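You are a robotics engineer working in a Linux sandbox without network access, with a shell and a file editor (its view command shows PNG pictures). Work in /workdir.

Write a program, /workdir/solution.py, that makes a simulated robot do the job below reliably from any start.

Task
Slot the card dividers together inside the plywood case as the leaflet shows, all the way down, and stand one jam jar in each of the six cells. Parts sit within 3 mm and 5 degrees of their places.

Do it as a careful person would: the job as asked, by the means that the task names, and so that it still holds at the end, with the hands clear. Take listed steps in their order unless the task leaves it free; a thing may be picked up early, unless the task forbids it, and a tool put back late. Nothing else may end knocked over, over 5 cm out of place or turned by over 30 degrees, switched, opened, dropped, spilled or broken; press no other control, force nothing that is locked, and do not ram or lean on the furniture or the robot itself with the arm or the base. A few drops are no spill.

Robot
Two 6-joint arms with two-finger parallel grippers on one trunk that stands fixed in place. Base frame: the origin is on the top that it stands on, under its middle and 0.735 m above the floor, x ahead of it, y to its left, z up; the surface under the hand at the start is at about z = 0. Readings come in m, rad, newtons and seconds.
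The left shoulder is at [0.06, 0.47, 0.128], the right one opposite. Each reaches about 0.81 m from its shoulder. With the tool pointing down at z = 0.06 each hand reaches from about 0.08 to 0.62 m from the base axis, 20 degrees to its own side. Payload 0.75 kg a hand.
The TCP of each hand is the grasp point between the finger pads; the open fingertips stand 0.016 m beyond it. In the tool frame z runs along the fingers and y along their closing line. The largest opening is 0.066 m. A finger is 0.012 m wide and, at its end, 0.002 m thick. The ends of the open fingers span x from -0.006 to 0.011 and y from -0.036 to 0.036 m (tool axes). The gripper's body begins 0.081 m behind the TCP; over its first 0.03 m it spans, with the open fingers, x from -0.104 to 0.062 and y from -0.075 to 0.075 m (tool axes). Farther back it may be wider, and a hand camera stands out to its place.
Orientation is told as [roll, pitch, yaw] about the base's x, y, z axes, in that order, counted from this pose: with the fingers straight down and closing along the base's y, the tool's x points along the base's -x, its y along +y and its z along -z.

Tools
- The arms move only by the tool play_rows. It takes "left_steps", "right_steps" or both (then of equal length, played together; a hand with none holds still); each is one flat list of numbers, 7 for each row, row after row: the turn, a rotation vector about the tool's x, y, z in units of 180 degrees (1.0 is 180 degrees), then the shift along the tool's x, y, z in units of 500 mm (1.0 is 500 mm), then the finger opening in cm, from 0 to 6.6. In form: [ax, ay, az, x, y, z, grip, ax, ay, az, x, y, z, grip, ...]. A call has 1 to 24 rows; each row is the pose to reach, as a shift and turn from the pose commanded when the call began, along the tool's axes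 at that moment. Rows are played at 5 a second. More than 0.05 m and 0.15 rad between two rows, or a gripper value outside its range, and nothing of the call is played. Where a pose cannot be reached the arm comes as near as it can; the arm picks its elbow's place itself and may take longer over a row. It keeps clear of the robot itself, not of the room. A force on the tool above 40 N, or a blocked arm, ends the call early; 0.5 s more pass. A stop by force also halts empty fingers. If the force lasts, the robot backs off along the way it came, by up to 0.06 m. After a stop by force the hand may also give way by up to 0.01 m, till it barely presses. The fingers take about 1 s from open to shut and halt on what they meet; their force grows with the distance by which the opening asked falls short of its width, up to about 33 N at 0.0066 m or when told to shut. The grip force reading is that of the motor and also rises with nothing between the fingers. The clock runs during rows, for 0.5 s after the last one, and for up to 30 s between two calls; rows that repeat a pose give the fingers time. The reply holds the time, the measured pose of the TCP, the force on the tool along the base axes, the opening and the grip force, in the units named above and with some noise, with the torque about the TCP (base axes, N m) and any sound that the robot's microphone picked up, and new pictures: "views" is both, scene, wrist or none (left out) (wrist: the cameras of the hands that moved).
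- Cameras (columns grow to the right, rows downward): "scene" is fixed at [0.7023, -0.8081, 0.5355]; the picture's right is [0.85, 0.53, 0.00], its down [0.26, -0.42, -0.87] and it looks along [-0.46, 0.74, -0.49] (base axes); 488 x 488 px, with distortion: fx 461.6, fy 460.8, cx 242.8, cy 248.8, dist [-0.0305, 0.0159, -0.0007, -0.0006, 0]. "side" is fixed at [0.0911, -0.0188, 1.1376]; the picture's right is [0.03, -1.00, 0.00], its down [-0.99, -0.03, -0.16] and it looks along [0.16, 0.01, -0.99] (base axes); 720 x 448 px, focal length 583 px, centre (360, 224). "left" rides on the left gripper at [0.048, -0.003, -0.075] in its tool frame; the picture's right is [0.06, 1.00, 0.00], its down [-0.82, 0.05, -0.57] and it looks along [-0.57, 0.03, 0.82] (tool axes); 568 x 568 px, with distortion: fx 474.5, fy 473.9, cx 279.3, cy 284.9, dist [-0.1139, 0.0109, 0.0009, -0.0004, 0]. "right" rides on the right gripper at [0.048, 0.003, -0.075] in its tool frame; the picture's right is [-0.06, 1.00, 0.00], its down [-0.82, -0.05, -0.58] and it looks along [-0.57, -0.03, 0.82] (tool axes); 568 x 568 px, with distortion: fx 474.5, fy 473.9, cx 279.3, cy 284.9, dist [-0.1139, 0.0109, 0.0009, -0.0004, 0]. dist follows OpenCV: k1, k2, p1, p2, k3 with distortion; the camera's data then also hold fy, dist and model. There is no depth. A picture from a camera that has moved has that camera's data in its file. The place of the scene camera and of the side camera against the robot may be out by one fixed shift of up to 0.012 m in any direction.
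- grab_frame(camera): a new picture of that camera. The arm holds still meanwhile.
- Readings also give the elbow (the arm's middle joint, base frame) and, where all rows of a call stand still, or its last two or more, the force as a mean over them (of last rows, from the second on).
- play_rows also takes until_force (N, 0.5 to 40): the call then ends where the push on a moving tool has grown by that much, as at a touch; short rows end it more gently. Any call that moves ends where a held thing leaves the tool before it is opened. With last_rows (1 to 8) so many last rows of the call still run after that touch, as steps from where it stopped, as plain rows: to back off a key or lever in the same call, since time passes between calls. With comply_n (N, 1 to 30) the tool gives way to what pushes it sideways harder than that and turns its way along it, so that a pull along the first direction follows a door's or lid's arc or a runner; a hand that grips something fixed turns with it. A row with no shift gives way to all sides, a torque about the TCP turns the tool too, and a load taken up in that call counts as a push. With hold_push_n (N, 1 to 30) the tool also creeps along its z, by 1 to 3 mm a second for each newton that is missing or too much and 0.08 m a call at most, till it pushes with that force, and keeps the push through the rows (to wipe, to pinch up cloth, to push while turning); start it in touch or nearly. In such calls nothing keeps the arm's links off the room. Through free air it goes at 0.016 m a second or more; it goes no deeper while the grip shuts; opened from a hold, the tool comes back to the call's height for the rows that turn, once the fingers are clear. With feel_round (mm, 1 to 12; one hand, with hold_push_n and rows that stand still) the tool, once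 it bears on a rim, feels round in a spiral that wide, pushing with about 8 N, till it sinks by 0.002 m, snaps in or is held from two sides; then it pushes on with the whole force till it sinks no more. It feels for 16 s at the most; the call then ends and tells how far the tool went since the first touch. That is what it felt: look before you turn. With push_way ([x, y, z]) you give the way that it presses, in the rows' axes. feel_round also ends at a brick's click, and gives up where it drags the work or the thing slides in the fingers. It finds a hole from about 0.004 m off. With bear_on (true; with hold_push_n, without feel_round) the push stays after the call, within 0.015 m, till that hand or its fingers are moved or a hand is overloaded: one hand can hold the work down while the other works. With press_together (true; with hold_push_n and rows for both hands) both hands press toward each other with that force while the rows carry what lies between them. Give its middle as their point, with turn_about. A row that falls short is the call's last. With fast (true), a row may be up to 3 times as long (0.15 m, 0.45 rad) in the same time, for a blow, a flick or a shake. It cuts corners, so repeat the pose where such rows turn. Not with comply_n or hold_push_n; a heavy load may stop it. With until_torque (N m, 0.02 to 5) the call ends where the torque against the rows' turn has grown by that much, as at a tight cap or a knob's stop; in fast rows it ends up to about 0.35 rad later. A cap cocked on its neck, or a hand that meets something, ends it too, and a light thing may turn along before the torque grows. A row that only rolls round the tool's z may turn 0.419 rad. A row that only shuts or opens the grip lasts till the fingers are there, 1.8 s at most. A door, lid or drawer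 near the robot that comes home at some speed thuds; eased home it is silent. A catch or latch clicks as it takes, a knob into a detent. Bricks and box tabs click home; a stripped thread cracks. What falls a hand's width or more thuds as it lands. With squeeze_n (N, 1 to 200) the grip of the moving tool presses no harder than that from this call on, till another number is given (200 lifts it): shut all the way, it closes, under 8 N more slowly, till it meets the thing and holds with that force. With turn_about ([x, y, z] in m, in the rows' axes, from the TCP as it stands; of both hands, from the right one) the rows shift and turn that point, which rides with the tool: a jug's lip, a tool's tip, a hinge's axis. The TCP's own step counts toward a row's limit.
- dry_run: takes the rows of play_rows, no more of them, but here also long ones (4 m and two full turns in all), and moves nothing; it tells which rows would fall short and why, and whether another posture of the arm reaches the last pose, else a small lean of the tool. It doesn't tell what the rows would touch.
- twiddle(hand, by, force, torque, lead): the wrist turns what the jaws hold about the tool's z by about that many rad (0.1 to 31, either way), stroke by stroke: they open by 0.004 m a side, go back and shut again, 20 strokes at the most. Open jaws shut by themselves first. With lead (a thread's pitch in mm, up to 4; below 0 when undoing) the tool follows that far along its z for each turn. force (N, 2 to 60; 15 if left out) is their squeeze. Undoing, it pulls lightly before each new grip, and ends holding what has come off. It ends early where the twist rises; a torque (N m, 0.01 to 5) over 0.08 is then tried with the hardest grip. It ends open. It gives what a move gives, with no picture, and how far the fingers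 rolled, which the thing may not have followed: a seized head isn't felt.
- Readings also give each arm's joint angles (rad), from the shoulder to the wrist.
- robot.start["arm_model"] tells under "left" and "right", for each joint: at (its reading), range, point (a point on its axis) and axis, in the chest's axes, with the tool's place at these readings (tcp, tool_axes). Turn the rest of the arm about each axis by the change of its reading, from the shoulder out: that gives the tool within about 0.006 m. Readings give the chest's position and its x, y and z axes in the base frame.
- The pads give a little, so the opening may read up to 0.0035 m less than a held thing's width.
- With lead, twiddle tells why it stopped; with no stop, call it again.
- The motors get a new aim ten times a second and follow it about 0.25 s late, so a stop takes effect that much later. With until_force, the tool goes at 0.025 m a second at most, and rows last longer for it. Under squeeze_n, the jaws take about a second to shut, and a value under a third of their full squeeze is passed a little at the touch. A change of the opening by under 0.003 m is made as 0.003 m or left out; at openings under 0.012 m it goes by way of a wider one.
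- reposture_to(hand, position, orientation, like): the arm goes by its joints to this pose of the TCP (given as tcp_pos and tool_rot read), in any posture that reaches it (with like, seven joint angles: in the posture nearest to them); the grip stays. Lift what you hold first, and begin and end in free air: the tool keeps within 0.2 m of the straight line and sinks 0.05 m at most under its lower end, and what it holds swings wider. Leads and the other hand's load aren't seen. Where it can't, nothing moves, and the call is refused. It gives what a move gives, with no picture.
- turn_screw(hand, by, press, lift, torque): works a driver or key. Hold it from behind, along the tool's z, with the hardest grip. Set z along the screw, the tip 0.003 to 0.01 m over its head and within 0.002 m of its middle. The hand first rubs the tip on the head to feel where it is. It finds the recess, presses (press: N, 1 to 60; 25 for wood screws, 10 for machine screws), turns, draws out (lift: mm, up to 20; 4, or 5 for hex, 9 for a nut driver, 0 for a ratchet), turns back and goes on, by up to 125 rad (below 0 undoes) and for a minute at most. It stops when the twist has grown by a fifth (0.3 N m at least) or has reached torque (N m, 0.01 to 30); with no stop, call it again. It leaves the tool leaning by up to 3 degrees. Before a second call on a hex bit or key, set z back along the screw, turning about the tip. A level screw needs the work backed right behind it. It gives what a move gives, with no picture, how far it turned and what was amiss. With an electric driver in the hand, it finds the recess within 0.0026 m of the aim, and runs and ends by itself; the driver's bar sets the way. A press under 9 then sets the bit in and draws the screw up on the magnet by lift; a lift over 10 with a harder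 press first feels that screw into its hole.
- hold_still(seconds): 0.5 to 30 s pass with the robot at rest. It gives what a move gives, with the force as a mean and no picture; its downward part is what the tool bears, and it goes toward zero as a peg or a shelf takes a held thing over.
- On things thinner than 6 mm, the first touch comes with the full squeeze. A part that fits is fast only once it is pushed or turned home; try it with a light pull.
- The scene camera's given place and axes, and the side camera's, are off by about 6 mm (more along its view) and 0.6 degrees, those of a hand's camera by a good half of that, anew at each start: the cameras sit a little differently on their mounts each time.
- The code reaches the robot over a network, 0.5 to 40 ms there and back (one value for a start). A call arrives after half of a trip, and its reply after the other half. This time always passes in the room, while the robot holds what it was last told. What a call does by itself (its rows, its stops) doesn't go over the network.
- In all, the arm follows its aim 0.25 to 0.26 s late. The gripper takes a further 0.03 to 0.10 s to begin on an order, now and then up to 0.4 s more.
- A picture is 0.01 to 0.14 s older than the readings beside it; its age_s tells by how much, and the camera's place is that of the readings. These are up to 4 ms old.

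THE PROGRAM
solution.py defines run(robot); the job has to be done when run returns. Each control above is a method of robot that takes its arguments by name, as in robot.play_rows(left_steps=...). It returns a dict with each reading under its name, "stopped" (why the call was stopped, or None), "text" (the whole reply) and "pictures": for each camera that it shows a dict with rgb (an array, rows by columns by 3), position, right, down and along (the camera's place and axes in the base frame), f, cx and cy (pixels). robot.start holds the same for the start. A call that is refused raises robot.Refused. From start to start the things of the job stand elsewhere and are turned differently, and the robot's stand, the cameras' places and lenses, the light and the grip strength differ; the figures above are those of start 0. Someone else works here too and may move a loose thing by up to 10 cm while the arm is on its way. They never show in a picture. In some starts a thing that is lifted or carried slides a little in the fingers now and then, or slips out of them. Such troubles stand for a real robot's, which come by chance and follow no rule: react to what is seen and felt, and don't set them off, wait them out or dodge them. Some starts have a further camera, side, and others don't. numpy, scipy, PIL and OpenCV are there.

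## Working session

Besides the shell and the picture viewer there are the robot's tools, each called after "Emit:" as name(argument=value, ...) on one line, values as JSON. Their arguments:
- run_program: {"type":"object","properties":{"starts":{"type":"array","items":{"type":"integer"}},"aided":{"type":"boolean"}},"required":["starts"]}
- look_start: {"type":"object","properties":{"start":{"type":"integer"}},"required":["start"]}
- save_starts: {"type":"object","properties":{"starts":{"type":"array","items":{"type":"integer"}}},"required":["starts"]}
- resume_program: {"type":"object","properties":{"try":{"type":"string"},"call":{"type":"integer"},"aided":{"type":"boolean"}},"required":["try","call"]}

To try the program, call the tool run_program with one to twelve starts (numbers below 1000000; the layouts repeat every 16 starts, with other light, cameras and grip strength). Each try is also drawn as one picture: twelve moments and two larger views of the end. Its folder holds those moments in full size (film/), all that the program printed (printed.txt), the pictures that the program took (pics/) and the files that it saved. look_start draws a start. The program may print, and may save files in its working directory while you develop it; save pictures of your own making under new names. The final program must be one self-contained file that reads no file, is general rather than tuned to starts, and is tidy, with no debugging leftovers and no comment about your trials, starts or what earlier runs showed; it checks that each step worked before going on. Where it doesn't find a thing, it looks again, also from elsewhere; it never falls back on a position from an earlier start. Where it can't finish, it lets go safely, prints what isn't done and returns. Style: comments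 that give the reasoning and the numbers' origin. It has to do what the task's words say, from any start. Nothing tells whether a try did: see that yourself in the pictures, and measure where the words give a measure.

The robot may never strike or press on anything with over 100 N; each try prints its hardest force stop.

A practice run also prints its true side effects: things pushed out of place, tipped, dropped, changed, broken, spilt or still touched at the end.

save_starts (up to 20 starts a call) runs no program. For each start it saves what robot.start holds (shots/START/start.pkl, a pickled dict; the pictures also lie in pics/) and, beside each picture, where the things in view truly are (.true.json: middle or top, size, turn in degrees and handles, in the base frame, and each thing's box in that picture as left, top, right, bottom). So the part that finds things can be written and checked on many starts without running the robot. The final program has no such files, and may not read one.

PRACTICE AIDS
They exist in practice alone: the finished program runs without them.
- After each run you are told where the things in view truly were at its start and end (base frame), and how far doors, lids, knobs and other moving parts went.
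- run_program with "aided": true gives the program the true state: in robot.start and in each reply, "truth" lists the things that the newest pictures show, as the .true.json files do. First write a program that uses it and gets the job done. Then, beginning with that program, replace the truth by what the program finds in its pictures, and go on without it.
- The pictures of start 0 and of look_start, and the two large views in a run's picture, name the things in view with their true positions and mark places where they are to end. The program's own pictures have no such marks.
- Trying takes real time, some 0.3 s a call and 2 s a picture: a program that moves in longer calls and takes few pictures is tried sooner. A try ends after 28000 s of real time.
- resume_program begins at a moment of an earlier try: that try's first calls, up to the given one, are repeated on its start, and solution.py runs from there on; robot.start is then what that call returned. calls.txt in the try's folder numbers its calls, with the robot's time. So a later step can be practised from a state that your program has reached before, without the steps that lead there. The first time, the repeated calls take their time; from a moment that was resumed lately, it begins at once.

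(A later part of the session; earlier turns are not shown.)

```bash
cd /workdir; cat dev/util.py dev/sv.py dev/t18.py dev/t23.py dev/calls.py dev/t15.py; ls runs; ls runs/008_start37
```

```text
import sys,pickle,time,glob,json; sys.path.insert(0,'/workdir/dev')
from lib import *
np.set_printoptions(linewidth=200,suppress=True,precision=2)
class Fake:
    def __init__(s,start): s.start=start
def rundir(r):
    return sorted(glob.glob(f'/workdir/runs/{r}*'))[0]
_jobs={}
def load(run,n):
    d=rundir(run)
    if d not in _jobs: _jobs[d]=Job(Fake(pickle.load(open(d+'/start.pkl','rb'))))
    job=_jobs[d]; r=job.room; v=pickle.load(open(d+'/v%03d.pkl'%n,'rb')); s=v['snap']
    who=lambda h: None if h is None else getattr(r,h) if isinstance(h,str) else r.things[h]
    r.belief.covariance=s['cov'].copy(); r.belief.blocks={who(o):slice(a,b) for o,a,b in s['blocks']}
    for a in r.arms:
        for k,x in s['arms'][a.side].items(): setattr(a,k,who(x) if k=='load' else x)
    for t,(h,l) in zip(r.things,s['things']): t.holder,t.local=who(h),l
    view=job.eyes.view(who(v['side']),dict(v['pic'],rgb=cv2.imdecode(v['png'],1))); view.truth=v['truth']; view.n=n
    return job,view
def draw(view,fits=(),sc=1.5,label='',wire=(),mask=True):
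    im=view.rgb.copy()
    if mask: im[~view.free]=im[~view.free]//4*3+np.array([0,0,40],np.uint8)
    im=cv2.resize(im,None,fx=sc,fy=sc,interpolation=cv2.INTER_CUBIC)
    P=lambda u: tuple(np.rint(((u+.5)*sc-.5)*8).astype(int).tolist())
    for f in fits:
        if f is None: continue
        seen,m=f.seen,f.marks
        for u,o,g in zip(view.pixels(carry(seen,m.points)),m.found,m.agreeing(seen)):
            cv2.circle(im,P(u),int(6*min(sc,2.2)),(0,255,0) if g else (255,255,0) if o else (255,0,0),-1,cv2.LINE_AA,3)
    back=inv(view.arm.camera())
    for shape,T in wire:
        p=carry(back@T,shape.skin); p=p[p[:,2]>.02]
        for u in view.pixels(p): cv2.circle(im,P(u),int(5*sc),(0,255,255),-1,cv2.LINE_AA,3)
    im=np.ascontiguousarray(np.rot90(im,2)); cv2.putText(im,label,(5,20),0,0.6,(255,0,255),2); return im
def sheet(ims,k,path='/workdir/dev/v.png'):
    ims=list(ims)
    while len(ims)%k: ims.append(ims[0]*0)
    cv2.imwrite(path,np.vstack([np.hstack(ims[i:i+k]) for i in range(0,len(ims),k)])[...,::-1])
from util import *
# usage: sv.py run n[:thing,thing] ... ; env SC, K, W (wire)
import os
ims=[]
for a in sys.argv[2:]:
    n,*names=a.split(':'); job,v=load(sys.argv[1],int(n)); r=job.room
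    ts=[]
    for nm in (names[0].split(',') if names else []):
        if nm=='held': ts+=[x.load for x in r.arms if x.load]
        elif nm.isdigit(): ts.append(r.things[int(nm)])
        elif nm=='all': ts+=[t for t in r.things if t.known()]
    fs=[job.eyes.fit(v,t) for t in ts]
    wire=(v.arm.other.parts()+v.arm.parts()[:2]) if os.environ.get('W') else ()
    ims.append(draw(v,fs,float(os.environ.get('SC',1.2)),'%s%s '%(v.arm.side[0],n)+' '.join('%.2f'%f.quality for f in fs if f),wire,not os.environ.get('W')))
sheet(ims,min(len(ims),int(os.environ.get('K',3))))
from util import *
ims=[]
for a in sys.argv[2:]:
    n,k=a.split(':'); job,v=load(sys.argv[1],int(n)); j=job.room.things[int(k)]
    if j.holder is job.case: j.put(job.case,upright(*j.local[:2,3],0,PLY),on_table(.002,.001))
    f=job.eyes.fit(v,j)
    T=inv(v.arm.camera())@j.pose(); c=carry(T,np.array([0,0,.075])); sc=440*c[2]/v.f[0]/.085
    im=draw(v,[f],sc,mask=False); u=(v.size-1-v.pixels(c))*sc
    im=cv2.getRectSubPix(im,(440,440),tuple(map(float,u))); cv2.putText(im,'%s %s'%(n,f and '%.2f'%f.quality),(5,20),0,.6,(255,0,255),2); ims.append(im)
sheet(ims,4)
# list held-part truth against belief, by carry
import sys,re,glob
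for d in sorted(glob.glob('/workdir/runs/%s*'%sys.argv[1])):
    print(d[-12:]); cur=''
    for l in open(d+'/log.txt'):
        if l.startswith('CLOSE'):
            if cur: print('  ',cur)
            cur=' '.join(l.split()[1:4])
        m=re.search(r'v(\d+) truth-belief in tool (\[.*?\]).*tilt\': (\d+)',l)
        if m and cur.count('|')<int(sys.argv[2]):
            v=[float(x) for x in m[2][1:-1].split()]
            t=' |%.0f %.0f %.0f t%s'%(*v,m[3])
            if not cur.endswith(t): cur+=t
    print('  ',cur)
from util import *
d=rundir(sys.argv[1]); C=pickle.load(open(d+'/calls.pkl','rb')); a,b=int(sys.argv[2]),int(sys.argv[3])
for i,(n,kw,r) in enumerate(C,1):
    if a<=i<=b and n!='grab_frame':
        side='right' if 'right_steps' in kw or kw.get('hand')=='right' else 'left'
        if len(sys.argv)>4: side=sys.argv[4]
        st=kw.get(side+'_steps'); 
        print(i,n[:4],side[0],st and len(st)//7,st and np.array(st[-4:-1])*500,'t',r['time_s'],'p',np.array(r[side+'_tcp_pos'])*1000,np.array(r[side+'_tool_rot'])*1000,'F',r[side+'_force'],r[side+'_torque'],r[side+'_grip_width'],r[side+'_grasp_force'])
# offline planner test on the true layouts
from util import *
def setup(st):
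    start=pickle.load(open(f'/workdir/shots/{st}/start.pkl','rb')); th={}
    for f in glob.glob(f'/workdir/shots/{st}/pics/*.true.json'):
        for t in json.load(open(f))['things']: th[(t['name'],tuple(t['centre']))]=t
    th=list(th.values()); job=Job(Fake(start)); Z6=np.zeros((6,6))
    P=lambda t: upright(*t['centre'][:2],np.radians(t['yaw']))
    job.case.put(None,P([t for t in th if 'case' in t['name']][0]),Z6)
    for rack,nm,n in zip(job.racks,('long divider','cross divider'),(3,4)):
        c=[t for t in th if t['name']==nm]; s=[t for t in th if t['name']==('narrow' if n==3 else 'wide')+' divider stand']
        m=np.mean([t['centre'][:2] for t in (s or c)],0); rack.put(None,upright(*m,np.radians(c[0]['yaw'])),Z6)
    js=[t for t in th if 'jam jar' in t['name']]
    for j,t in zip(job.jars,js): j.put(None,upright(*t['centre'][:2]),Z6)
    corners = carry(job.case.pose(), job.case.shape.skin)
    wedge = [(x, y, z) for x, z in ((0, 0), (0.17, 0.28), (0.4, 0.28), (0.4, 0)) for y in (-0.35, 0.35)]
    job.room.keep_out.append((Shape().hull(np.array(wedge), spacing=1).finish(), upright(corners[:, 0].max() + 0.02, corners[:, 1].mean())))
    return job
def g2s(g): return '%+.0f/%+.2f'%(np.dot(g[:3,3]+TIP*g[:3,2],X)*1000, np.arcsin(np.clip(g[2,0],-1,1))*-1)
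if __name__=='__main__':
  for st in map(int,sys.argv[1:]):
    job=setup(st); pl=job.planner; Z6=np.zeros((6,6)); out=[]; t0=time.time()
    stages = ((job.longs, [upright(0, y * PITCH, 0, PLY) for y in (0, -1, 1)]),
                  (job.crosses, [upright(x * PITCH, 0, np.pi / 2, PLY) for x in (-0.5, 0.5, -1.5, 1.5)]),
                  (job.jars, [upright(x * PITCH, y * PITCH, 0, PLY) for x in (-1, 0, 1) for y in (-0.5, 0.5)]))
    for parts,seats in stages:
        if parts is job.jars: seats.sort(key=lambda seat: -norm((job.case.pose() @ seat)[:3, 3] - job.room.right.shoulder))
        for seat in seats:
            spot=job.case.pose()@seat; txt=''
            try:
              for k in range(3):
                if not any(a.load for a in job.room.arms):
                    free=[p for p in parts if p not in job.seats and p.known()]
                    if not free: break
                    part,arm,grip=pl.choose(free,spot); part.put(arm,inv(grip),Z6); arm.load=part; txt+=arm.side[0]+g2s(grip)
                cost,turned,rise=pl.access(arm,part,spot,inv(part.local),True)
                if cost<np.inf:
                    arm.load=None; part.put(job.case,seat,Z6); job.seats[part]=seat; txt+=' r%.0f c%.1f'%(rise*1000,cost); break
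                if part.round:
                    s=pl.stopover(arm,spot); arm.load=None; part.put(None,s,Z6); txt+='>(%.2f,%.2f)'%tuple(s[:2,3])
                else:
                    s,g=pl.meeting(arm,spot); arm.load=None; arm=arm.other; arm.load=part; part.put(arm,inv(g),Z6); txt+='>'+g2s(g)
            except Trouble as e:
                txt+=' FAIL '+str(e)
                for a in job.room.arms:
                    if a.load: a.load.put(job.case,seat,Z6); job.seats[a.load]=seat; a.load=None
            out.append(txt)
    print(st,'%.0fs'%(time.time()-t0)); print('   L',' | '.join(out[:3])); print('   C',' | '.join(out[3:7])); print('   J',' | '.join(out[7:]),flush=True)
002_start0
003_start3
004_start27
004_start6
004_start9
005_start9
006_start3
006_start8
007_start3
007_start8
008_start32
008_start33
008_start34
008_start36
008_start37
008_start38
008_start39
008_start41
008_start42
008_start44
008_start45
008_start47
calls.pkl
calls.txt
end.pkl
film
film.png
log.txt
pics
printed.txt
solution.py
start.pkl
v001.pkl
v002.pkl
v003.pkl
v004.pkl
v005.pkl
v006.pkl
v007.pkl
v008.pkl
v009.pkl
v010.pkl
v011.pkl
v012.pkl
v013.pkl
v014.pkl
v015.pkl
v016.pkl
v017.pkl
v018.pkl
v019.pkl
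v020.pkl
v021.pkl
v022.pkl
v023.pkl
v024.pkl
v025.pkl
v026.pkl
v027.pkl
v028.pkl
v029.pkl
v030.pkl
```

```bash
cd /workdir; cat runs/008_start37/log.txt | cut -c1-170 | head -80
```

```text
  v1 l hunt case#0: True n 357 q 0.86  (9) [383.1 -9.3 0.0]
  v2 l track case#0: True n 423 q 0.74 s 3 [-11.5 -0.8 3.9 0.4 14.3 9.6]
  v3 l track case#0: True n 357 q 0.83 s 1 [-2.3 -1.5 -0.6 -1.9 2.6 1.8]
  v4 l track case#0: True n 599 q 0.75 s 1 [0.7 0.3 0.9 -0.6 -5.5 -0.1]
  v5 l track case#0: True n 622 q 0.77 s 0 [-0.1 0.3 0.2 0.2 1.7 -0.0]
  v6 l track case#0: True n 445 q 0.88 s 3 [1.4 1.5 0.2 2.7 -5.1 -0.1]
  v7 l track case#0: True n 656 q 0.77 s 0 [-0.5 -0.2 0.1 0.1 2.2 -0.2]
  v8 l track case#0: True n 473 q 0.82 s 1 [0.4 -0.1 0.7 -0.7 -1.8 -0.6]
  v9 r track case#0: True n 538 q 0.59 s 4 [8.0 -4.7 -7.4 -24.1 -25.7 38.6]
  v10 r track case#0: False n 431 q 0.40 s 9 [-1.7 1.0 2.5 -2.8 22.5 9.2]
  v10 r hunt case#0: False n 517 q 0.09 s 8930 [-14.2 -86.8 0.9 -6.0 2.4 -675.9] (1) 
  v11 r track case#0: False n 458 q 0.46 s 2 [-4.2 -6.9 1.7 -8.0 3.1 8.9]
  v11 r hunt case#0: False n 561 q 0.27 s 93 [23.7 -2.6 4.7 -2.9 3.3 54.0] (2) 
  v12 r track case#0: False n 495 q 0.48 s 7 [-4.4 0.6 0.1 -3.5 30.5 -0.3]
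  v13 r track case#0: False n 389 q 0.51 s 10 [-3.9 9.9 -3.5 4.4 9.7 11.0]
  v13 r hunt case#0: False n 420 q 0.17 s 15018 [-10.3 -41.7 -7.8 4.6 19.3 -716.0] (2) 
  v14 r hunt case#0: False n 388 q 0.61 s 15 [3.2 -0.4 1.7 -7.2 18.7 -1.0] (6) 
  v15 r hunt case#0: True n 312 q 0.72 s 17 [-4.2 12.7 -5.4 3.7 27.4 5.6] (8) [389.3 -13.7 -0.0]
  v16 r track case#0: False n 476 q 0.43 s 15 [7.6 -4.2 0.3 -12.6 1.1 3.9]
  v16 r hunt case#0: False n 498 q 0.53 s 57 [10.4 -10.0 7.3 -2.7 14.2 -11.7] (10) 
  v17 r track case#0: False n 516 q 0.29 s 11 [0.3 -1.9 4.4 -10.0 14.0 0.2]
  v17 r hunt case#0: False n 551 q 0.26 s 1965 [12.8 55.8 0.8 -6.6 6.3 2.9] (7) 
  v18 r track case#0: False n 635 q 0.36 s 20 [-1.5 -3.2 6.5 -15.6 18.0 1.6]
  v18 r hunt case#0: False n 609 q 0.45 s 47 [10.4 -0.0 0.1 5.9 -2.5 -6.9] (7) 
  v19 r track case#0: False n 505 q 0.34 s 8 [6.7 -1.5 0.6 3.6 -8.3 1.9]
  v20 r track case#0: False n 453 q 0.53 s 17 [3.8 -3.7 4.1 -7.6 13.6 11.7]
  v21 r track case#0: False n 585 q 0.54 s 13 [4.1 -3.8 0.9 -6.8 11.2 -0.5]
  v21 r hunt case#0: False n 585 q 0.54 s 12 [4.2 -3.8 0.8 -7.0 10.8 -0.5] (9) 
  v22 r hunt case#0: True n 360 q 0.86 s 119 [-0.2 -2.3 12.9 -22.7 26.8 -6.4] (6) [377.7 -27.3 0.8]
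  v23 r track case#0: False n 611 q 0.37 s 19 [-6.1 5.6 1.9 -6.3 1.4 -12.3]
  v23 r hunt case#0: True n 577 q 0.74 s 32 [-6.8 -12.0 2.8 -1.9 7.5 4.4] (9) [384.3 -17.0 0.8]
  v24 r track case#0: False n 479 q 0.36 s 12 [6.7 -1.5 -3.0 9.4 -6.7 9.2]
  v24 r hunt case#0: False n 425 q 0.37 s 276 [-31.6 -1.5 -2.3 5.0 -2.4 -4.3] (5) 
  v25 r track case#0: False n 552 q 0.75 s 31 [7.6 -1.2 1.9 -15.7 9.7 -0.7]
  v25 r hunt case#0: False n 558 q 0.67 s 28 [8.5 -1.1 1.8 -13.8 3.8 -1.4] (8) 
  v26 r track case#0: False n 536 q 0.79 s 39 [5.3 3.8 2.6 -13.8 13.3 -1.0]
  v26 r hunt case#0: True n 536 q 0.79 s 40 [5.4 3.8 2.7 -13.8 13.5 -1.3] (9) [375.4 -22.8 0.2]
  v27 r track case#0: True n 431 q 0.56 s 20 [0.7 -8.8 -0.5 -9.8 3.3 4.4]
  v28 r track case#0: True n 482 q 0.73 s 11 [-1.5 3.0 0.5 -4.3 3.3 -3.2]
  v29 r hunt case#0: True n 419 q 0.87 s 7 [-0.9 1.6 1.7 -1.4 4.6 -4.1] (9) [375.9 -20.2 0.0]
  v30 r track case#0: True n 481 q 0.79 s 22 [-1.2 -4.5 2.5 -2.8 3.0 1.6]
Traceback (most recent call last):
  File "solution.py", line 1635, in run
    job.work()
    ~~~~~~~~^^
  File "solution.py", line 1526, in work
    self.survey()
    ~~~~~~~~~~~^^
  File "solution.py", line 1330, in survey
    self.calibrate(arm)
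    ~~~~~~~~~~~~~~^^^^^
  File "solution.py", line 1320, in calibrate
    raise Trouble(f"the {arm.side} hand's camera can't make out the case")
<run_path>.Trouble: the right hand's camera can't make out the case

~~~~~^^^^^
  File "solution.py", line 1320, in calibrate
    raise Trouble(f"the {arm.side} hand's camera can't make out the case")
<run_path>.Trouble: the right hand's camera can't make out the case

left [-1.6  0.5 -0.8  3.1 -1.1 -2. ] [-0.1  2.2  4.9] [0.4 0.1 0. ]
right [ 0.1 -0.7  0.7 -0.4  0.9  3.6] [-0.3  3.  -1.7] [0.1 0.  0.1]
END @112 t204 r172 pictures 30 cpu 19
```

```bash
cd /workdir; SC=1.0 python3 dev/sv.py 008_start37 9:0 10:0 12:0; for r in runs/008_*; do echo $r $(grep -m40 'case#0' $r/log.txt | awk '/ r /{print $0}' | head -4 | sed 's/.* q \([0-9.]*\).*/\1/' | tr '\n' ' ') '|' $(grep -m40 'case#0' $r/log.txt | awk '/ l /{print $0}' | head -4 | sed 's/.* q \([0-9.]*\).*/\1/' | tr '\n' ' '); tail -4 $r/log.txt | head -2; done
```

```text
runs/008_start32 0.72 0.81 0.81 0.77 | 0.88 0.70 0.67 0.78
jar#11 [-62.0 31.0] w0 [0.3 -0.0 0.0 0.3 -0.0 0.0] @869 t1429 r1497
left [ 1.1 -0.2 -0.  -2.7  0.1 -1.8] [ 0.7 -1.4 -3.5] [0.1 0.1 0.2]
runs/008_start33 0.50 0.88 0.72 0.76 | 0.80 0.78 0.81 0.84
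jar#14 [62.0 31.0] w0 [0.9 0.8 0.0 0.9 0.8 0.0] @903 t1540 r1518
left [ 1.2 -0.5  0.5 -3.5 -0.4  2.1] [ 3.  -1.8 -5. ] [-0.3 -0.3 -0.2]
runs/008_start34 0.51 0.51 0.70 0.77 | 0.83 0.84 0.76 0.80

left [-1.2  0.4 -0.4  2.9  2.1  2.2] [ 0.7  1.3 -4.3] [ 0.3  0.1 -0.1]
runs/008_start36 0.68 0.75 0.66 0.71 | 0.85 0.79 0.71 0.54
jar#10 [-62.0 31.0] w0 [0.5 1.8 -0.0 0.5 1.8 -0.0] @859 t1438 r1468
left [-0.6  0.2 -0.1  1.7  0.2  1.3] [-3.9  0.4  3. ] [-0.2 -0.1 -0.1]
runs/008_start37 0.59 0.40 0.09 0.46 | 0.86 0.74 0.83 0.75

left [-1.6  0.5 -0.8  3.1 -1.1 -2. ] [-0.1  2.2  4.9] [0.4 0.1 0. ]
runs/008_start38 0.25 0.45 0.36 0.68 | 0.88 0.77 0.79 0.78
jar#14 [-62.0 31.0] w0 [1.7 0.6 0.0 1.7 0.6 0.0] @846 t1433 r1446
left [ 0.4 -0.2 -0.1 -2.8  1.2 -0.5] [ 0.7 -4.1 -0.9] [-0.1 -0.  -0.1]
runs/008_start39 0.84 0.79 0.81 0.78 | 0.87 0.75 0.85 0.77
jar#14 [-62.0 31.0] w0 [1.4 -0.5 -0.0 1.4 -0.5 -0.0] @949 t1539 r1605
left [-0.4  0.1 -0.2  0.5 -1.4  0.1] [ 4.1  1.2 -1.3] [-0.1  0.2 -0.1]
runs/008_start41 0.30 0.45 0.36 0.79 | 0.83 0.77 0.85 0.85
jar#15 [-62.0 -31.0] w0 [-1.1 -0.9 -0.0 -1.1 -0.9 -0.0] @804 t1339 r1308
left [-0.8  0.5 -0.5  2.5  0.4  1.3] [-0.7  0.7 -2.9] [ 0.3  0.  -0.1]
runs/008_start42 0.49 0.67 0.80 0.69 | 0.71 0.51 0.47 0.73

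left [ 2.8 -0.4  0.2 -6.6  0.7  0.6] [ 3.2 -4.1  5.1] [-0.3  0.1  0.3]
runs/008_start44 0.79 0.71 0.76 0.76 | 0.83 0.58 0.77 0.61

left [ 0.3  0.  -0.3 -2.2 -0.2 -1. ] [-0.8 -1.   0.2] [ 0.3 -0.4  0.1]
runs/008_start45 0.67 0.81 0.75 0.82 | 0.84 0.70 0.70 0.78
jar#14 [-62.0 31.0] w0 [-0.0 0.1 0.0 -0.0 0.1 0.0] @863 t1429 r1425
left [-0.4  0.3 -0.7  2.   1.2 -3.4] [ 2.6  2.  -7.5] [ 0.2 -0.   0.2]
runs/008_start47 0.53 0.17 0.67 0.74 | 0.86 0.60 0.82 0.78
jar#14 [-62.0 31.0] w0 [0.3 0.9 0.0 0.3 0.9 0.0] @881 t1424 r1457
left [-1.3  0.4 -0.3  2.4 -0.9  1.7] [ 2.  -3.8  1.9] [-0.4 -0.3 -0.2]
```

View /workdir/dev/v.png

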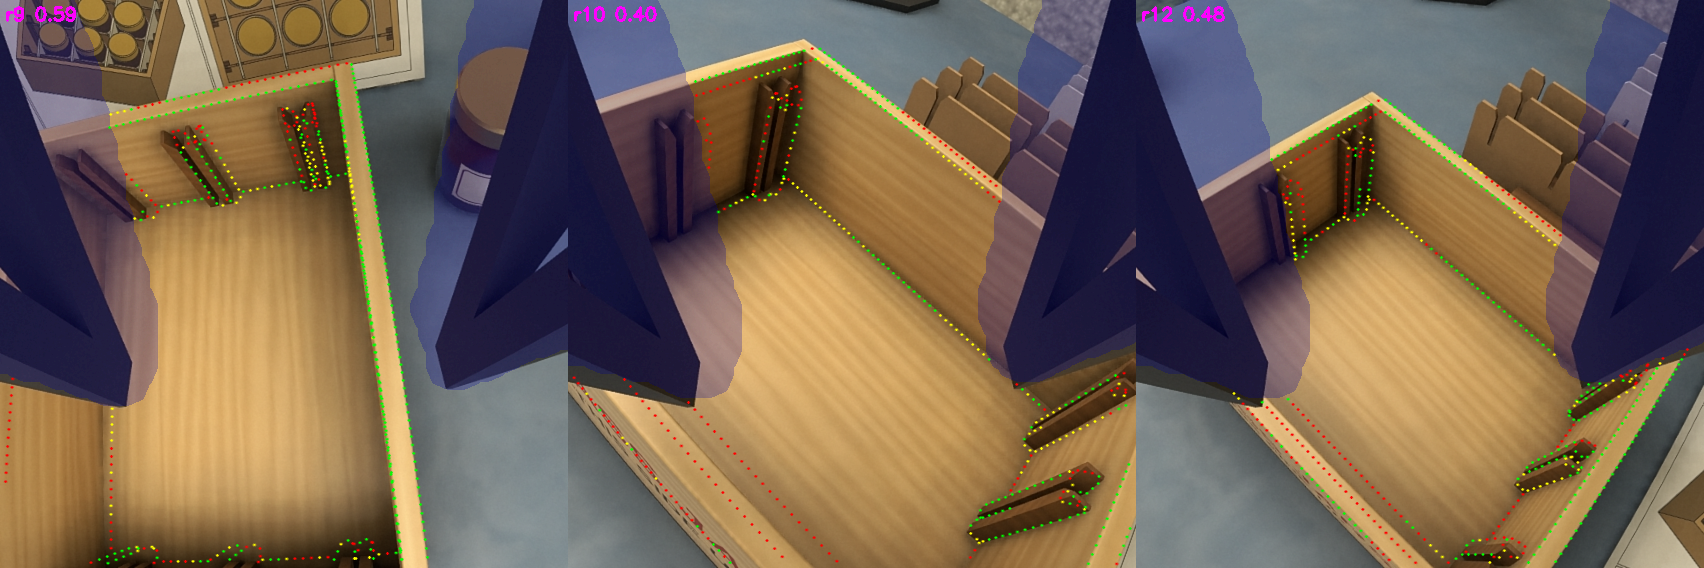

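```bash
cd /workdir; grep -n -E 'CLOSE|INSERT|WIGGLE|Trying|long#|cross#.*w[0-9]' runs/008_start42/log.txt | cut -c1-150 | head -60
```

```text
37:CLOSE left long#3 -40/+0.28/45 @97 t178 r150
39:INSERT left long#3 [0.0 0.0] rise [0.0] @104 t191 r161
43:  v26 r track long#3: True n 137 q 0.84 s 0 [0.1 -0.0 -0.4 -1.8 -1.8 3.8]
44:  v27 l track long#3: True n 83 q 0.97 s 2 [0.0 0.8 -0.1 0.7 -0.3 -0.8]
48:  v28 r track long#3: True n 129 q 0.84 s 0 [0.1 -0.1 0.3 0.9 1.1 -0.0]
76:  v29 l hunt long#3: True n 205 q 0.76 s 0 [-0.1 -0.6 1.6 1.3 2.4 1.3] (5) [294.1 -93.7 10.2]
77:long#3 [0.0 0.0] w0 [0.1 -0.4 1.3 0.1 -0.3 1.0] @145 t252 r227
80:CLOSE left long#4 -74/+0.28/53 @152 t268 r244
82:INSERT left long#4 [0.0 -62.0] rise [24.0] @159 t281 r256
86:  v32 r track long#4: True n 188 q 0.69 s 0 [0.9 0.0 0.4 -2.0 -5.6 2.1]
87:  v33 l track long#4: True n 114 q 0.95 s 1 [-0.1 0.5 -0.1 0.3 0.2 0.3]
91:  v34 r track long#4: True n 194 q 0.73 s 0 [0.0 0.1 -0.2 -1.6 2.3 1.3]
110:  WIGGLE [37.0] -> [33.5]
114:  WIGGLE [30.7] -> [19.9]
117:  v35 l hunt long#4: True n 313 q 0.72 s 51 [0.0 -0.0 26.8 -57.2 -5.4 -11.3] (5) [360.1 -84.9 36.5]
118:long#4 [0.0 -62.0] w2 [-0.6 1.4 28.0 -0.6 -1.4 26.6] @199 t348 r337
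121:CLOSE left long#5 -12/+0.28/53 @207 t363 r350
123:INSERT left long#5 [0.0 62.0] rise [24.0] @214 t376 r360
127:  v38 r track long#5: True n 167 q 0.74 s 0 [-1.1 -0.1 0.0 -1.4 0.1 3.2]
128:  v39 l track long#5: True n 127 q 0.81 s 1 [0.1 0.6 0.1 1.3 -0.3 1.1]
150:  v40 l hunt long#5: True n 113 q 0.84 s 1 [-0.8 -0.2 0.2 2.4 -1.5 -1.2] (5) [236.3 -89.2 9.4]
151:long#5 [0.0 62.0] w0 [-0.6 0.1 -0.2 -0.6 -0.2 0.4] @244 t420 r410
154:CLOSE left cross#9 -59/-0.14/44 @251 t447 r445
164:CLOSE right cross#9 +40/-0.28/45 @270 t492 r492
166:INSERT right cross#9 [-31.0 0.0] rise [12.0] @282 t520 r521
187:  WIGGLE [81.2] -> [80.8]
189:  WIGGLE [80.6] -> [80.9]
191:  WIGGLE [80.6] -> [80.7]
193:  WIGGLE [80.6] -> [80.9]
194:Trying again: the cross divider stuck 81 mm above its seat.
195:INSERT right cross#9 [-31.0 0.0] rise [12.0] @310 t582 r607
216:  WIGGLE [82.4] -> [82.4]
218:  WIGGLE [82.0] -> [82.0]
220:  WIGGLE [81.8] -> [82.1]
222:  WIGGLE [81.8] -> [81.9]
223:Trying again: the cross divider stuck 82 mm above its seat.
224:INSERT right cross#9 [-31.0 0.0] rise [12.0] @335 t629 r676
242:  WIGGLE [81.7] -> [82.0]
244:  WIGGLE [81.4] -> [81.9]
246:  WIGGLE [81.7] -> [81.6]
248:  WIGGLE [81.5] -> [81.6]
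249:Trying again: the cross divider stuck 82 mm above its seat.
250:INSERT right cross#9 [-31.0 0.0] rise [6.0] @358 t672 r736
267:  WIGGLE [81.8] -> [82.2]
269:  WIGGLE [81.4] -> [82.0]
271:  WIGGLE [81.5] -> [81.7]
273:  WIGGLE [81.4] -> [81.5]
274:Trying again: the cross divider stuck 82 mm above its seat.
275:INSERT right cross#9 [-31.0 0.0] rise [6.0] @380 t715 r792
290:  WIGGLE [82.2] -> [82.4]
292:  WIGGLE [82.1] -> [82.2]
294:  WIGGLE [81.9] -> [82.0]
296:  WIGGLE [81.7] -> [82.0]
297:Trying again: the cross divider stuck 82 mm above its seat.
298:INSERT right cross#9 [-31.0 0.0] rise [0.0] @399 t750 r846
314:  WIGGLE [82.4] -> [82.5]
316:  WIGGLE [82.2] -> [82.6]
318:  WIGGLE [82.2] -> [82.1]
320:  WIGGLE [82.1] -> [82.2]
321:Trying again: the cross divider stuck 82 mm above its seat.
```

```bash
cd /workdir; sed -n 78,120p runs/008_start42/log.txt | cut -c1-170; SC=1.0 K=2 python3 dev/sv.py 008_start42 34:0,4 35:0,4,3 39:0,4,5 40:0,4,5
```

```text
  v30 l track narrow#1: True n 558 q 0.85 s 1 [-0.2 1.6 -0.3 3.4 1.8 -4.9]
  v31 l track narrow#1: True n 835 q 0.93 s 1 [-0.3 0.3 0.0 1.2 0.4 -0.6]
CLOSE left long#4 -74/+0.28/53 @152 t268 r244
  took [0.7 0.0 -0.4 0.0 1.6 0.0] 0.0018
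INSERT left long#4 [0.0 -62.0] rise [24.0] @159 t281 r256
  v32 truth-belief in tool [1.0 -3.8 -0.9] {'size': [0.228, 0.003, 0.066], 'yaw': -88.0, 'tilt': 0, 'foot_top_z': [0.115, 0.182]}
  v33 truth-belief in tool [1.0 -3.8 -0.9] {'size': [0.228, 0.003, 0.066], 'yaw': -88.0, 'tilt': 0, 'foot_top_z': [0.115, 0.182]}
  v32 r track case#0: True n 267 q 0.84 s 1 [-1.2 -0.2 -0.3 -1.4 3.8 -1.5]
  v32 r track long#4: True n 188 q 0.69 s 0 [0.9 0.0 0.4 -2.0 -5.6 2.1]
  v33 l track long#4: True n 114 q 0.95 s 1 [-0.1 0.5 -0.1 0.3 0.2 0.3]
  v33 l track case#0: False n 95 q 0.41 s 5 [0.3 -1.1 -1.5 -3.8 -2.1 3.3]
  v34 truth-belief in tool [1.3 -3.0 -0.4] {'size': [0.228, 0.003, 0.066], 'yaw': -88.0, 'tilt': 0, 'foot_top_z': [0.116, 0.183]}
  v34 r track case#0: True n 427 q 0.73 s 1 [-0.5 -0.2 0.3 -1.7 1.0 2.6]
  v34 r track long#4: True n 194 q 0.73 s 0 [0.0 0.1 -0.2 -1.6 2.3 1.3]
  sigma [0.3 0.3 0.5 0.3 0.3 0.5]
    c171 [-0.8 1.1 104.6] [-0.8 1.1 103.4] behind -1.6 F [7.5, -11.3, 3.9]
    c172 [-0.3 0.3 101.1] [-0.3 0.9 101.4] behind 0.2 F [9.1, -15.6, 4.6]
    c173 [-0.5 1.4 98.8] [-0.5 2.4 98.4] behind 1.2 F [3.4, -3.7, 0.9]
    c174 [-1.2 0.7 91.6] [-1.2 1.1 90.5] behind -2.5 F [5.6, -9.6, 2.7]
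    c175 [0.0 0.8 90.0] [0.0 1.4 89.7] behind 1.0 F [4.9, -8.6, 3.1]
    c176 [1.1 0.2 86.0] [1.1 -0.4 87.2] behind 0.1 F [6.3, -8.6, 4.7]
    c177 [-0.5 0.9 81.1] [-0.5 0.1 80.9] behind -1.1 F [8.3, -10.6, 4.6]
    c178 [-0.9 0.9 78.5] [-0.9 0.5 78.0] behind -0.0 F [5.9, -7.6, 5.7]
    c179 [-1.5 0.8 75.9] [-1.5 0.6 75.0] behind 1.2 F [3.7, -2.6, 2.9]
    c180 [-1.4 1.4 70.6] [-1.4 1.3 69.7] behind -0.2 F [5.9, -5.6, 5.2]
    c181 [-2.0 1.6 63.9] [-2.0 2.1 62.9] behind -3.1 F [7.5, -6.7, 3.5]
    c182 [-1.1 1.1 64.1] [-1.1 1.1 63.6] behind 1.0 F [1.7, 2.7, -2.8]
    c183 [10.5 -11.2 60.6] [10.4 -14.1 64.8] behind 3.8 F [5.4, -9.7, 3.8]
    c184 [6.0 -5.2 53.4] [5.9 -9.9 56.3] behind 3.0 F [-2.4, 2.6, 1.7]
    c185 [4.3 -3.7 46.4] [4.3 -7.0 48.1] behind 2.5 F [-3.2, 3.0, 2.8]
    c186 [5.4 -3.7 41.5] [5.4 -2.9 45.1] behind 4.5 F [-2.8, 1.9, 4.7]
    c187 [6.5 -3.9 36.4] [6.5 -2.5 40.4] behind 6.0 F [2.2, -6.6, 9.5]
  WIGGLE [37.0] -> [33.5]
    c189 [5.1 -3.9 31.7] [5.1 -4.6 33.4] behind 1.0 F [6.9, -15.1, 4.8]
    c190 [5.7 -4.1 30.2] [5.7 -4.1 33.9] behind 2.8 F [2.4, -11.9, 5.8]
    c191 [5.5 -4.0 30.1] [5.5 -4.4 33.8] behind 6.7 F [0.2, -9.0, 10.7]
  WIGGLE [30.7] -> [19.9]
    c193 [-10.2 1.1 20.8] [-10.4 5.5 12.6] behind -0.5 F [-1.5, -1.8, 1.8]
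  v35 l track case#0: True n 387 q 0.56 s 16 [5.8 -5.0 -1.0 0.8 -4.1 21.5]
  v35 l hunt long#4: True n 313 q 0.72 s 51 [0.0 -0.0 26.8 -57.2 -5.4 -11.3] (5) [360.1 -84.9 36.5]
long#4 [0.0 -62.0] w2 [-0.6 1.4 28.0 -0.6 -1.4 26.6] @199 t348 r337
  v36 l track narrow#1: True n 358 q 0.89 s 2 [0.0 2.1 -0.3 3.8 0.4 -5.1]
  v37 l track narrow#1: True n 579 q 0.98 s 1 [-0.1 0.5 -0.3 0.3 0.4 0.4]
```

View /workdir/dev/v.png

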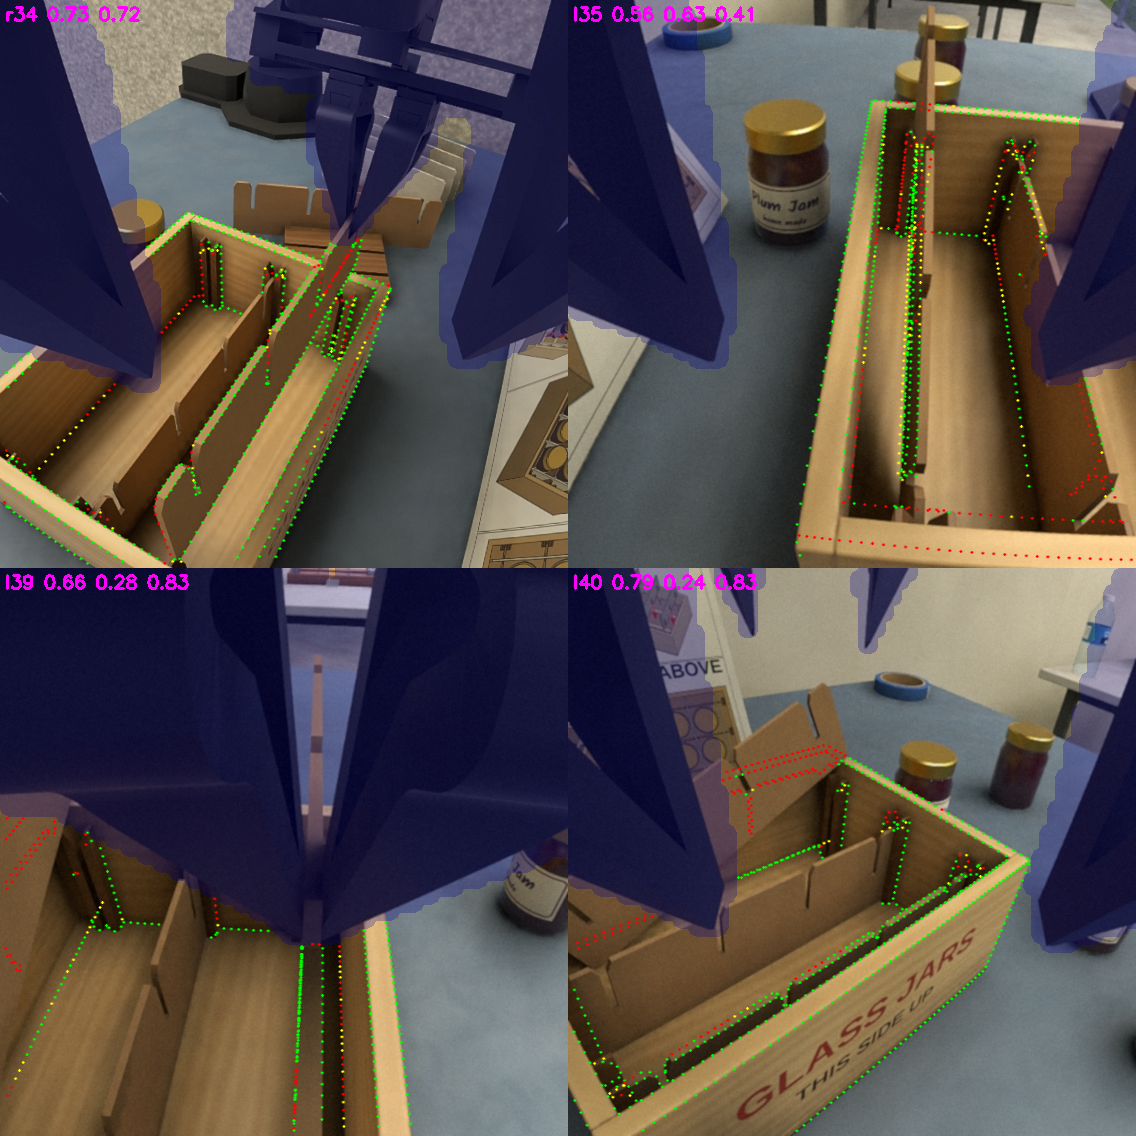

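```bash
cd /workdir; cat dev/t17.py; python3 dev/t17.py 008_start42 left 171 194
```

```text
from util import *
def series(run):
    d=rundir(run); C=pickle.load(open(d+'/calls.pkl','rb')); job=Job(Fake(pickle.load(open(d+'/start.pkl','rb')))); out={'left':[],'right':[]}; cmd={}
    for i,(n,kw,r) in enumerate(C,1):
        if n=='grab_frame': continue
        for a in job.room.arms:
            a.take(r); s=a.side; rows=None
            if n=='reposture_to' and kw['hand']==s:
                cmd[s]=pose(Rotation.from_euler('xyz',kw['orientation']).as_matrix()@FINGERS_DOWN,kw['position']); rows=[a.solve(cmd[s])[0]]
            elif n=='play_rows' and s+'_steps' in kw and s in cmd:
                R=np.reshape(kw[s+'_steps'],(-1,7)); Ts=[cmd[s]@pose(turn(x[:3]*np.pi),x[3:6]*.5) for x in R]; cmd[s]=Ts[-1]; rows=[a.solve(T)[0] for T in Ts]
            if s in cmd: out[s].append(dict(i=i,t=r['time_s'],rows=rows,cmd=a.solve(cmd[s])[0],q=a.joints.copy(),w=a.width,F=r[s+'_force'],p=a.read[:3,3].copy(),n=n))
    return out
if __name__=='__main__':
    o=series(sys.argv[1])[sys.argv[2]]; a,b=map(int,sys.argv[3:5]); last=None
    f=lambda v:' '.join('%6.1f'%x for x in v*1000)
    for e in o:
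        if a<=e['i']<=b and last: print(e['i'],'%2d'%(len(e['rows']) if e['rows'] else 0),'dcmd',f(np.clip(e['cmd']-last['cmd'],-.999,.999)[:5]),'| dq',f(np.clip(e['q']-last['q'],-.999,.999)[:5]),'| lag',f((e['cmd']-e['q'])[:6]))
        last=e
171  2 dcmd   -3.3   -8.4   18.9    4.5  -11.7 | dq    0.3   -0.6   10.2    3.4   -4.0 | lag   -1.6  -36.1    1.0   -0.7   -5.4    1.9
172  2 dcmd    0.3   -7.4   22.5   -4.2  -20.1 | dq    0.5   -9.0   28.0   -4.8  -24.4 | lag   -1.7  -34.5   -4.6   -0.2   -1.1   -1.7
173  2 dcmd    0.5   10.8   11.4    3.3  -10.6 | dq   -0.9    1.0    5.8    6.1   -7.0 | lag   -0.3  -24.8    1.0   -3.0   -4.8    0.6
174  2 dcmd   -0.9    1.0   16.2   -6.1  -13.9 | dq    0.4   -0.8   25.0   -2.5  -18.5 | lag   -1.6  -22.9   -7.8   -6.6   -0.2    2.6
175  2 dcmd    0.4   -0.8   15.0   -2.6  -15.4 | dq   -0.8   -0.5    6.6   -0.5  -10.5 | lag   -0.5  -23.3    0.6   -8.7   -5.0    5.4
176  2 dcmd   -0.8   -0.5   14.1   -5.3  -12.1 | dq    1.8   -2.0   17.5   -9.6  -17.5 | lag   -3.0  -21.7   -2.8   -4.4    0.4    1.9
177  2 dcmd   -3.0   -2.0   13.3   10.1  -10.7 | dq    1.0    1.4   13.2    3.0   -8.6 | lag   -7.0  -25.2   -2.7    2.6   -1.7   -2.6
178  2 dcmd   -4.1    1.4   13.4   -4.4  -13.3 | dq    0.0   -0.7   10.1    0.7   -8.6 | lag  -11.1  -23.0    0.6   -2.5   -6.5   -6.3
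179  2 dcmd   -4.1   -0.7   15.0    0.7  -15.8 | dq   -0.1   -0.9    9.9    1.0   -7.3 | lag  -15.1  -22.9    5.7   -2.8  -14.9   -5.0
180  6 dcmd   -4.0   -0.9   16.6    1.0  -18.9 | dq   -1.2   -1.0   19.4    3.8  -21.0 | lag  -17.9  -22.8    2.9   -5.6  -12.8   -6.2
181  2 dcmd   -0.8   -1.0   12.2   -5.0  -13.7 | dq    0.8   -1.4   24.7   -0.4  -23.3 | lag  -19.4  -22.4   -9.6  -10.2   -3.2   -6.3
182  2 dcmd   -3.6   -1.4   -0.5   -6.6   -7.1 | dq   -0.1    1.3   -2.7   -3.3    0.9 | lag  -22.8  -25.1   -7.3  -13.5  -11.2   -7.3
183  6 dcmd   -3.4    1.3   21.6   -1.9  -23.6 | dq  -25.3   -2.7   18.0  -11.0  -33.5 | lag   -1.0  -21.1   -3.7   -4.4   -1.2    2.8
184  8 dcmd   20.4   15.9   19.4   11.0  -13.6 | dq    9.7   -0.1   23.8    4.6  -19.9 | lag    9.7   -5.1   -8.0    2.1    5.1   -6.5
185  7 dcmd    8.2   10.6   15.6   -4.6  -13.6 | dq    5.2    8.1    8.7   -3.0   -8.9 | lag   12.7   -2.6   -1.2    0.5    0.3  -15.3
186  7 dcmd    5.0    3.5   20.2    4.2  -20.0 | dq    2.0   -0.2   17.4   -5.1  -24.5 | lag   15.7    1.0    1.6    9.8    4.9   -8.1
187  7 dcmd    3.8    9.0   19.2    4.1  -16.8 | dq   -1.4    3.6   10.8   -0.2  -16.7 | lag   20.9    6.3   10.0   14.0    4.8    7.3
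188 15 dcmd   -6.4  -25.1   -5.0    0.4    6.0 | dq   -1.0    8.3   -5.4    5.9   11.7 | lag   15.5  -27.1   10.4    8.5   -0.9    0.9
189  6 dcmd    6.4    1.1    4.9   -5.7   -6.0 | dq   -0.4   -1.5    8.6   -1.7  -12.2 | lag   22.2  -24.4    6.7    4.5    5.3   -0.1
190  6 dcmd   10.6   13.2   11.4    4.8   -7.4 | dq    2.1   -4.5   13.5   -7.4  -15.3 | lag   30.7   -6.8    4.7   16.6   13.2    2.2
191  6 dcmd    4.2   13.2    9.7    5.5   -6.2 | dq    0.4   -0.6    1.3   -0.7   -0.6 | lag   34.5    7.0   13.0   22.8    7.7    4.3
192 15 dcmd   -6.4  -25.7   -6.2    0.5    7.8 | dq   13.9   15.4    2.0   17.6   20.0 | lag   14.2  -34.1    4.8    5.7   -4.5    3.9
193  2 dcmd   10.6   22.9   -5.9    3.3   17.7 | dq    2.0    0.2   -0.4    2.6   12.5 | lag   22.8  -11.4   -0.7    6.3    0.7    4.3
194  3 dcmd    0.0    0.0    0.0    0.0    0.0 | dq    7.4   -1.3    3.6    5.0    0.8 | lag   15.4  -10.1   -4.3    1.3   -0.1    7.2
```

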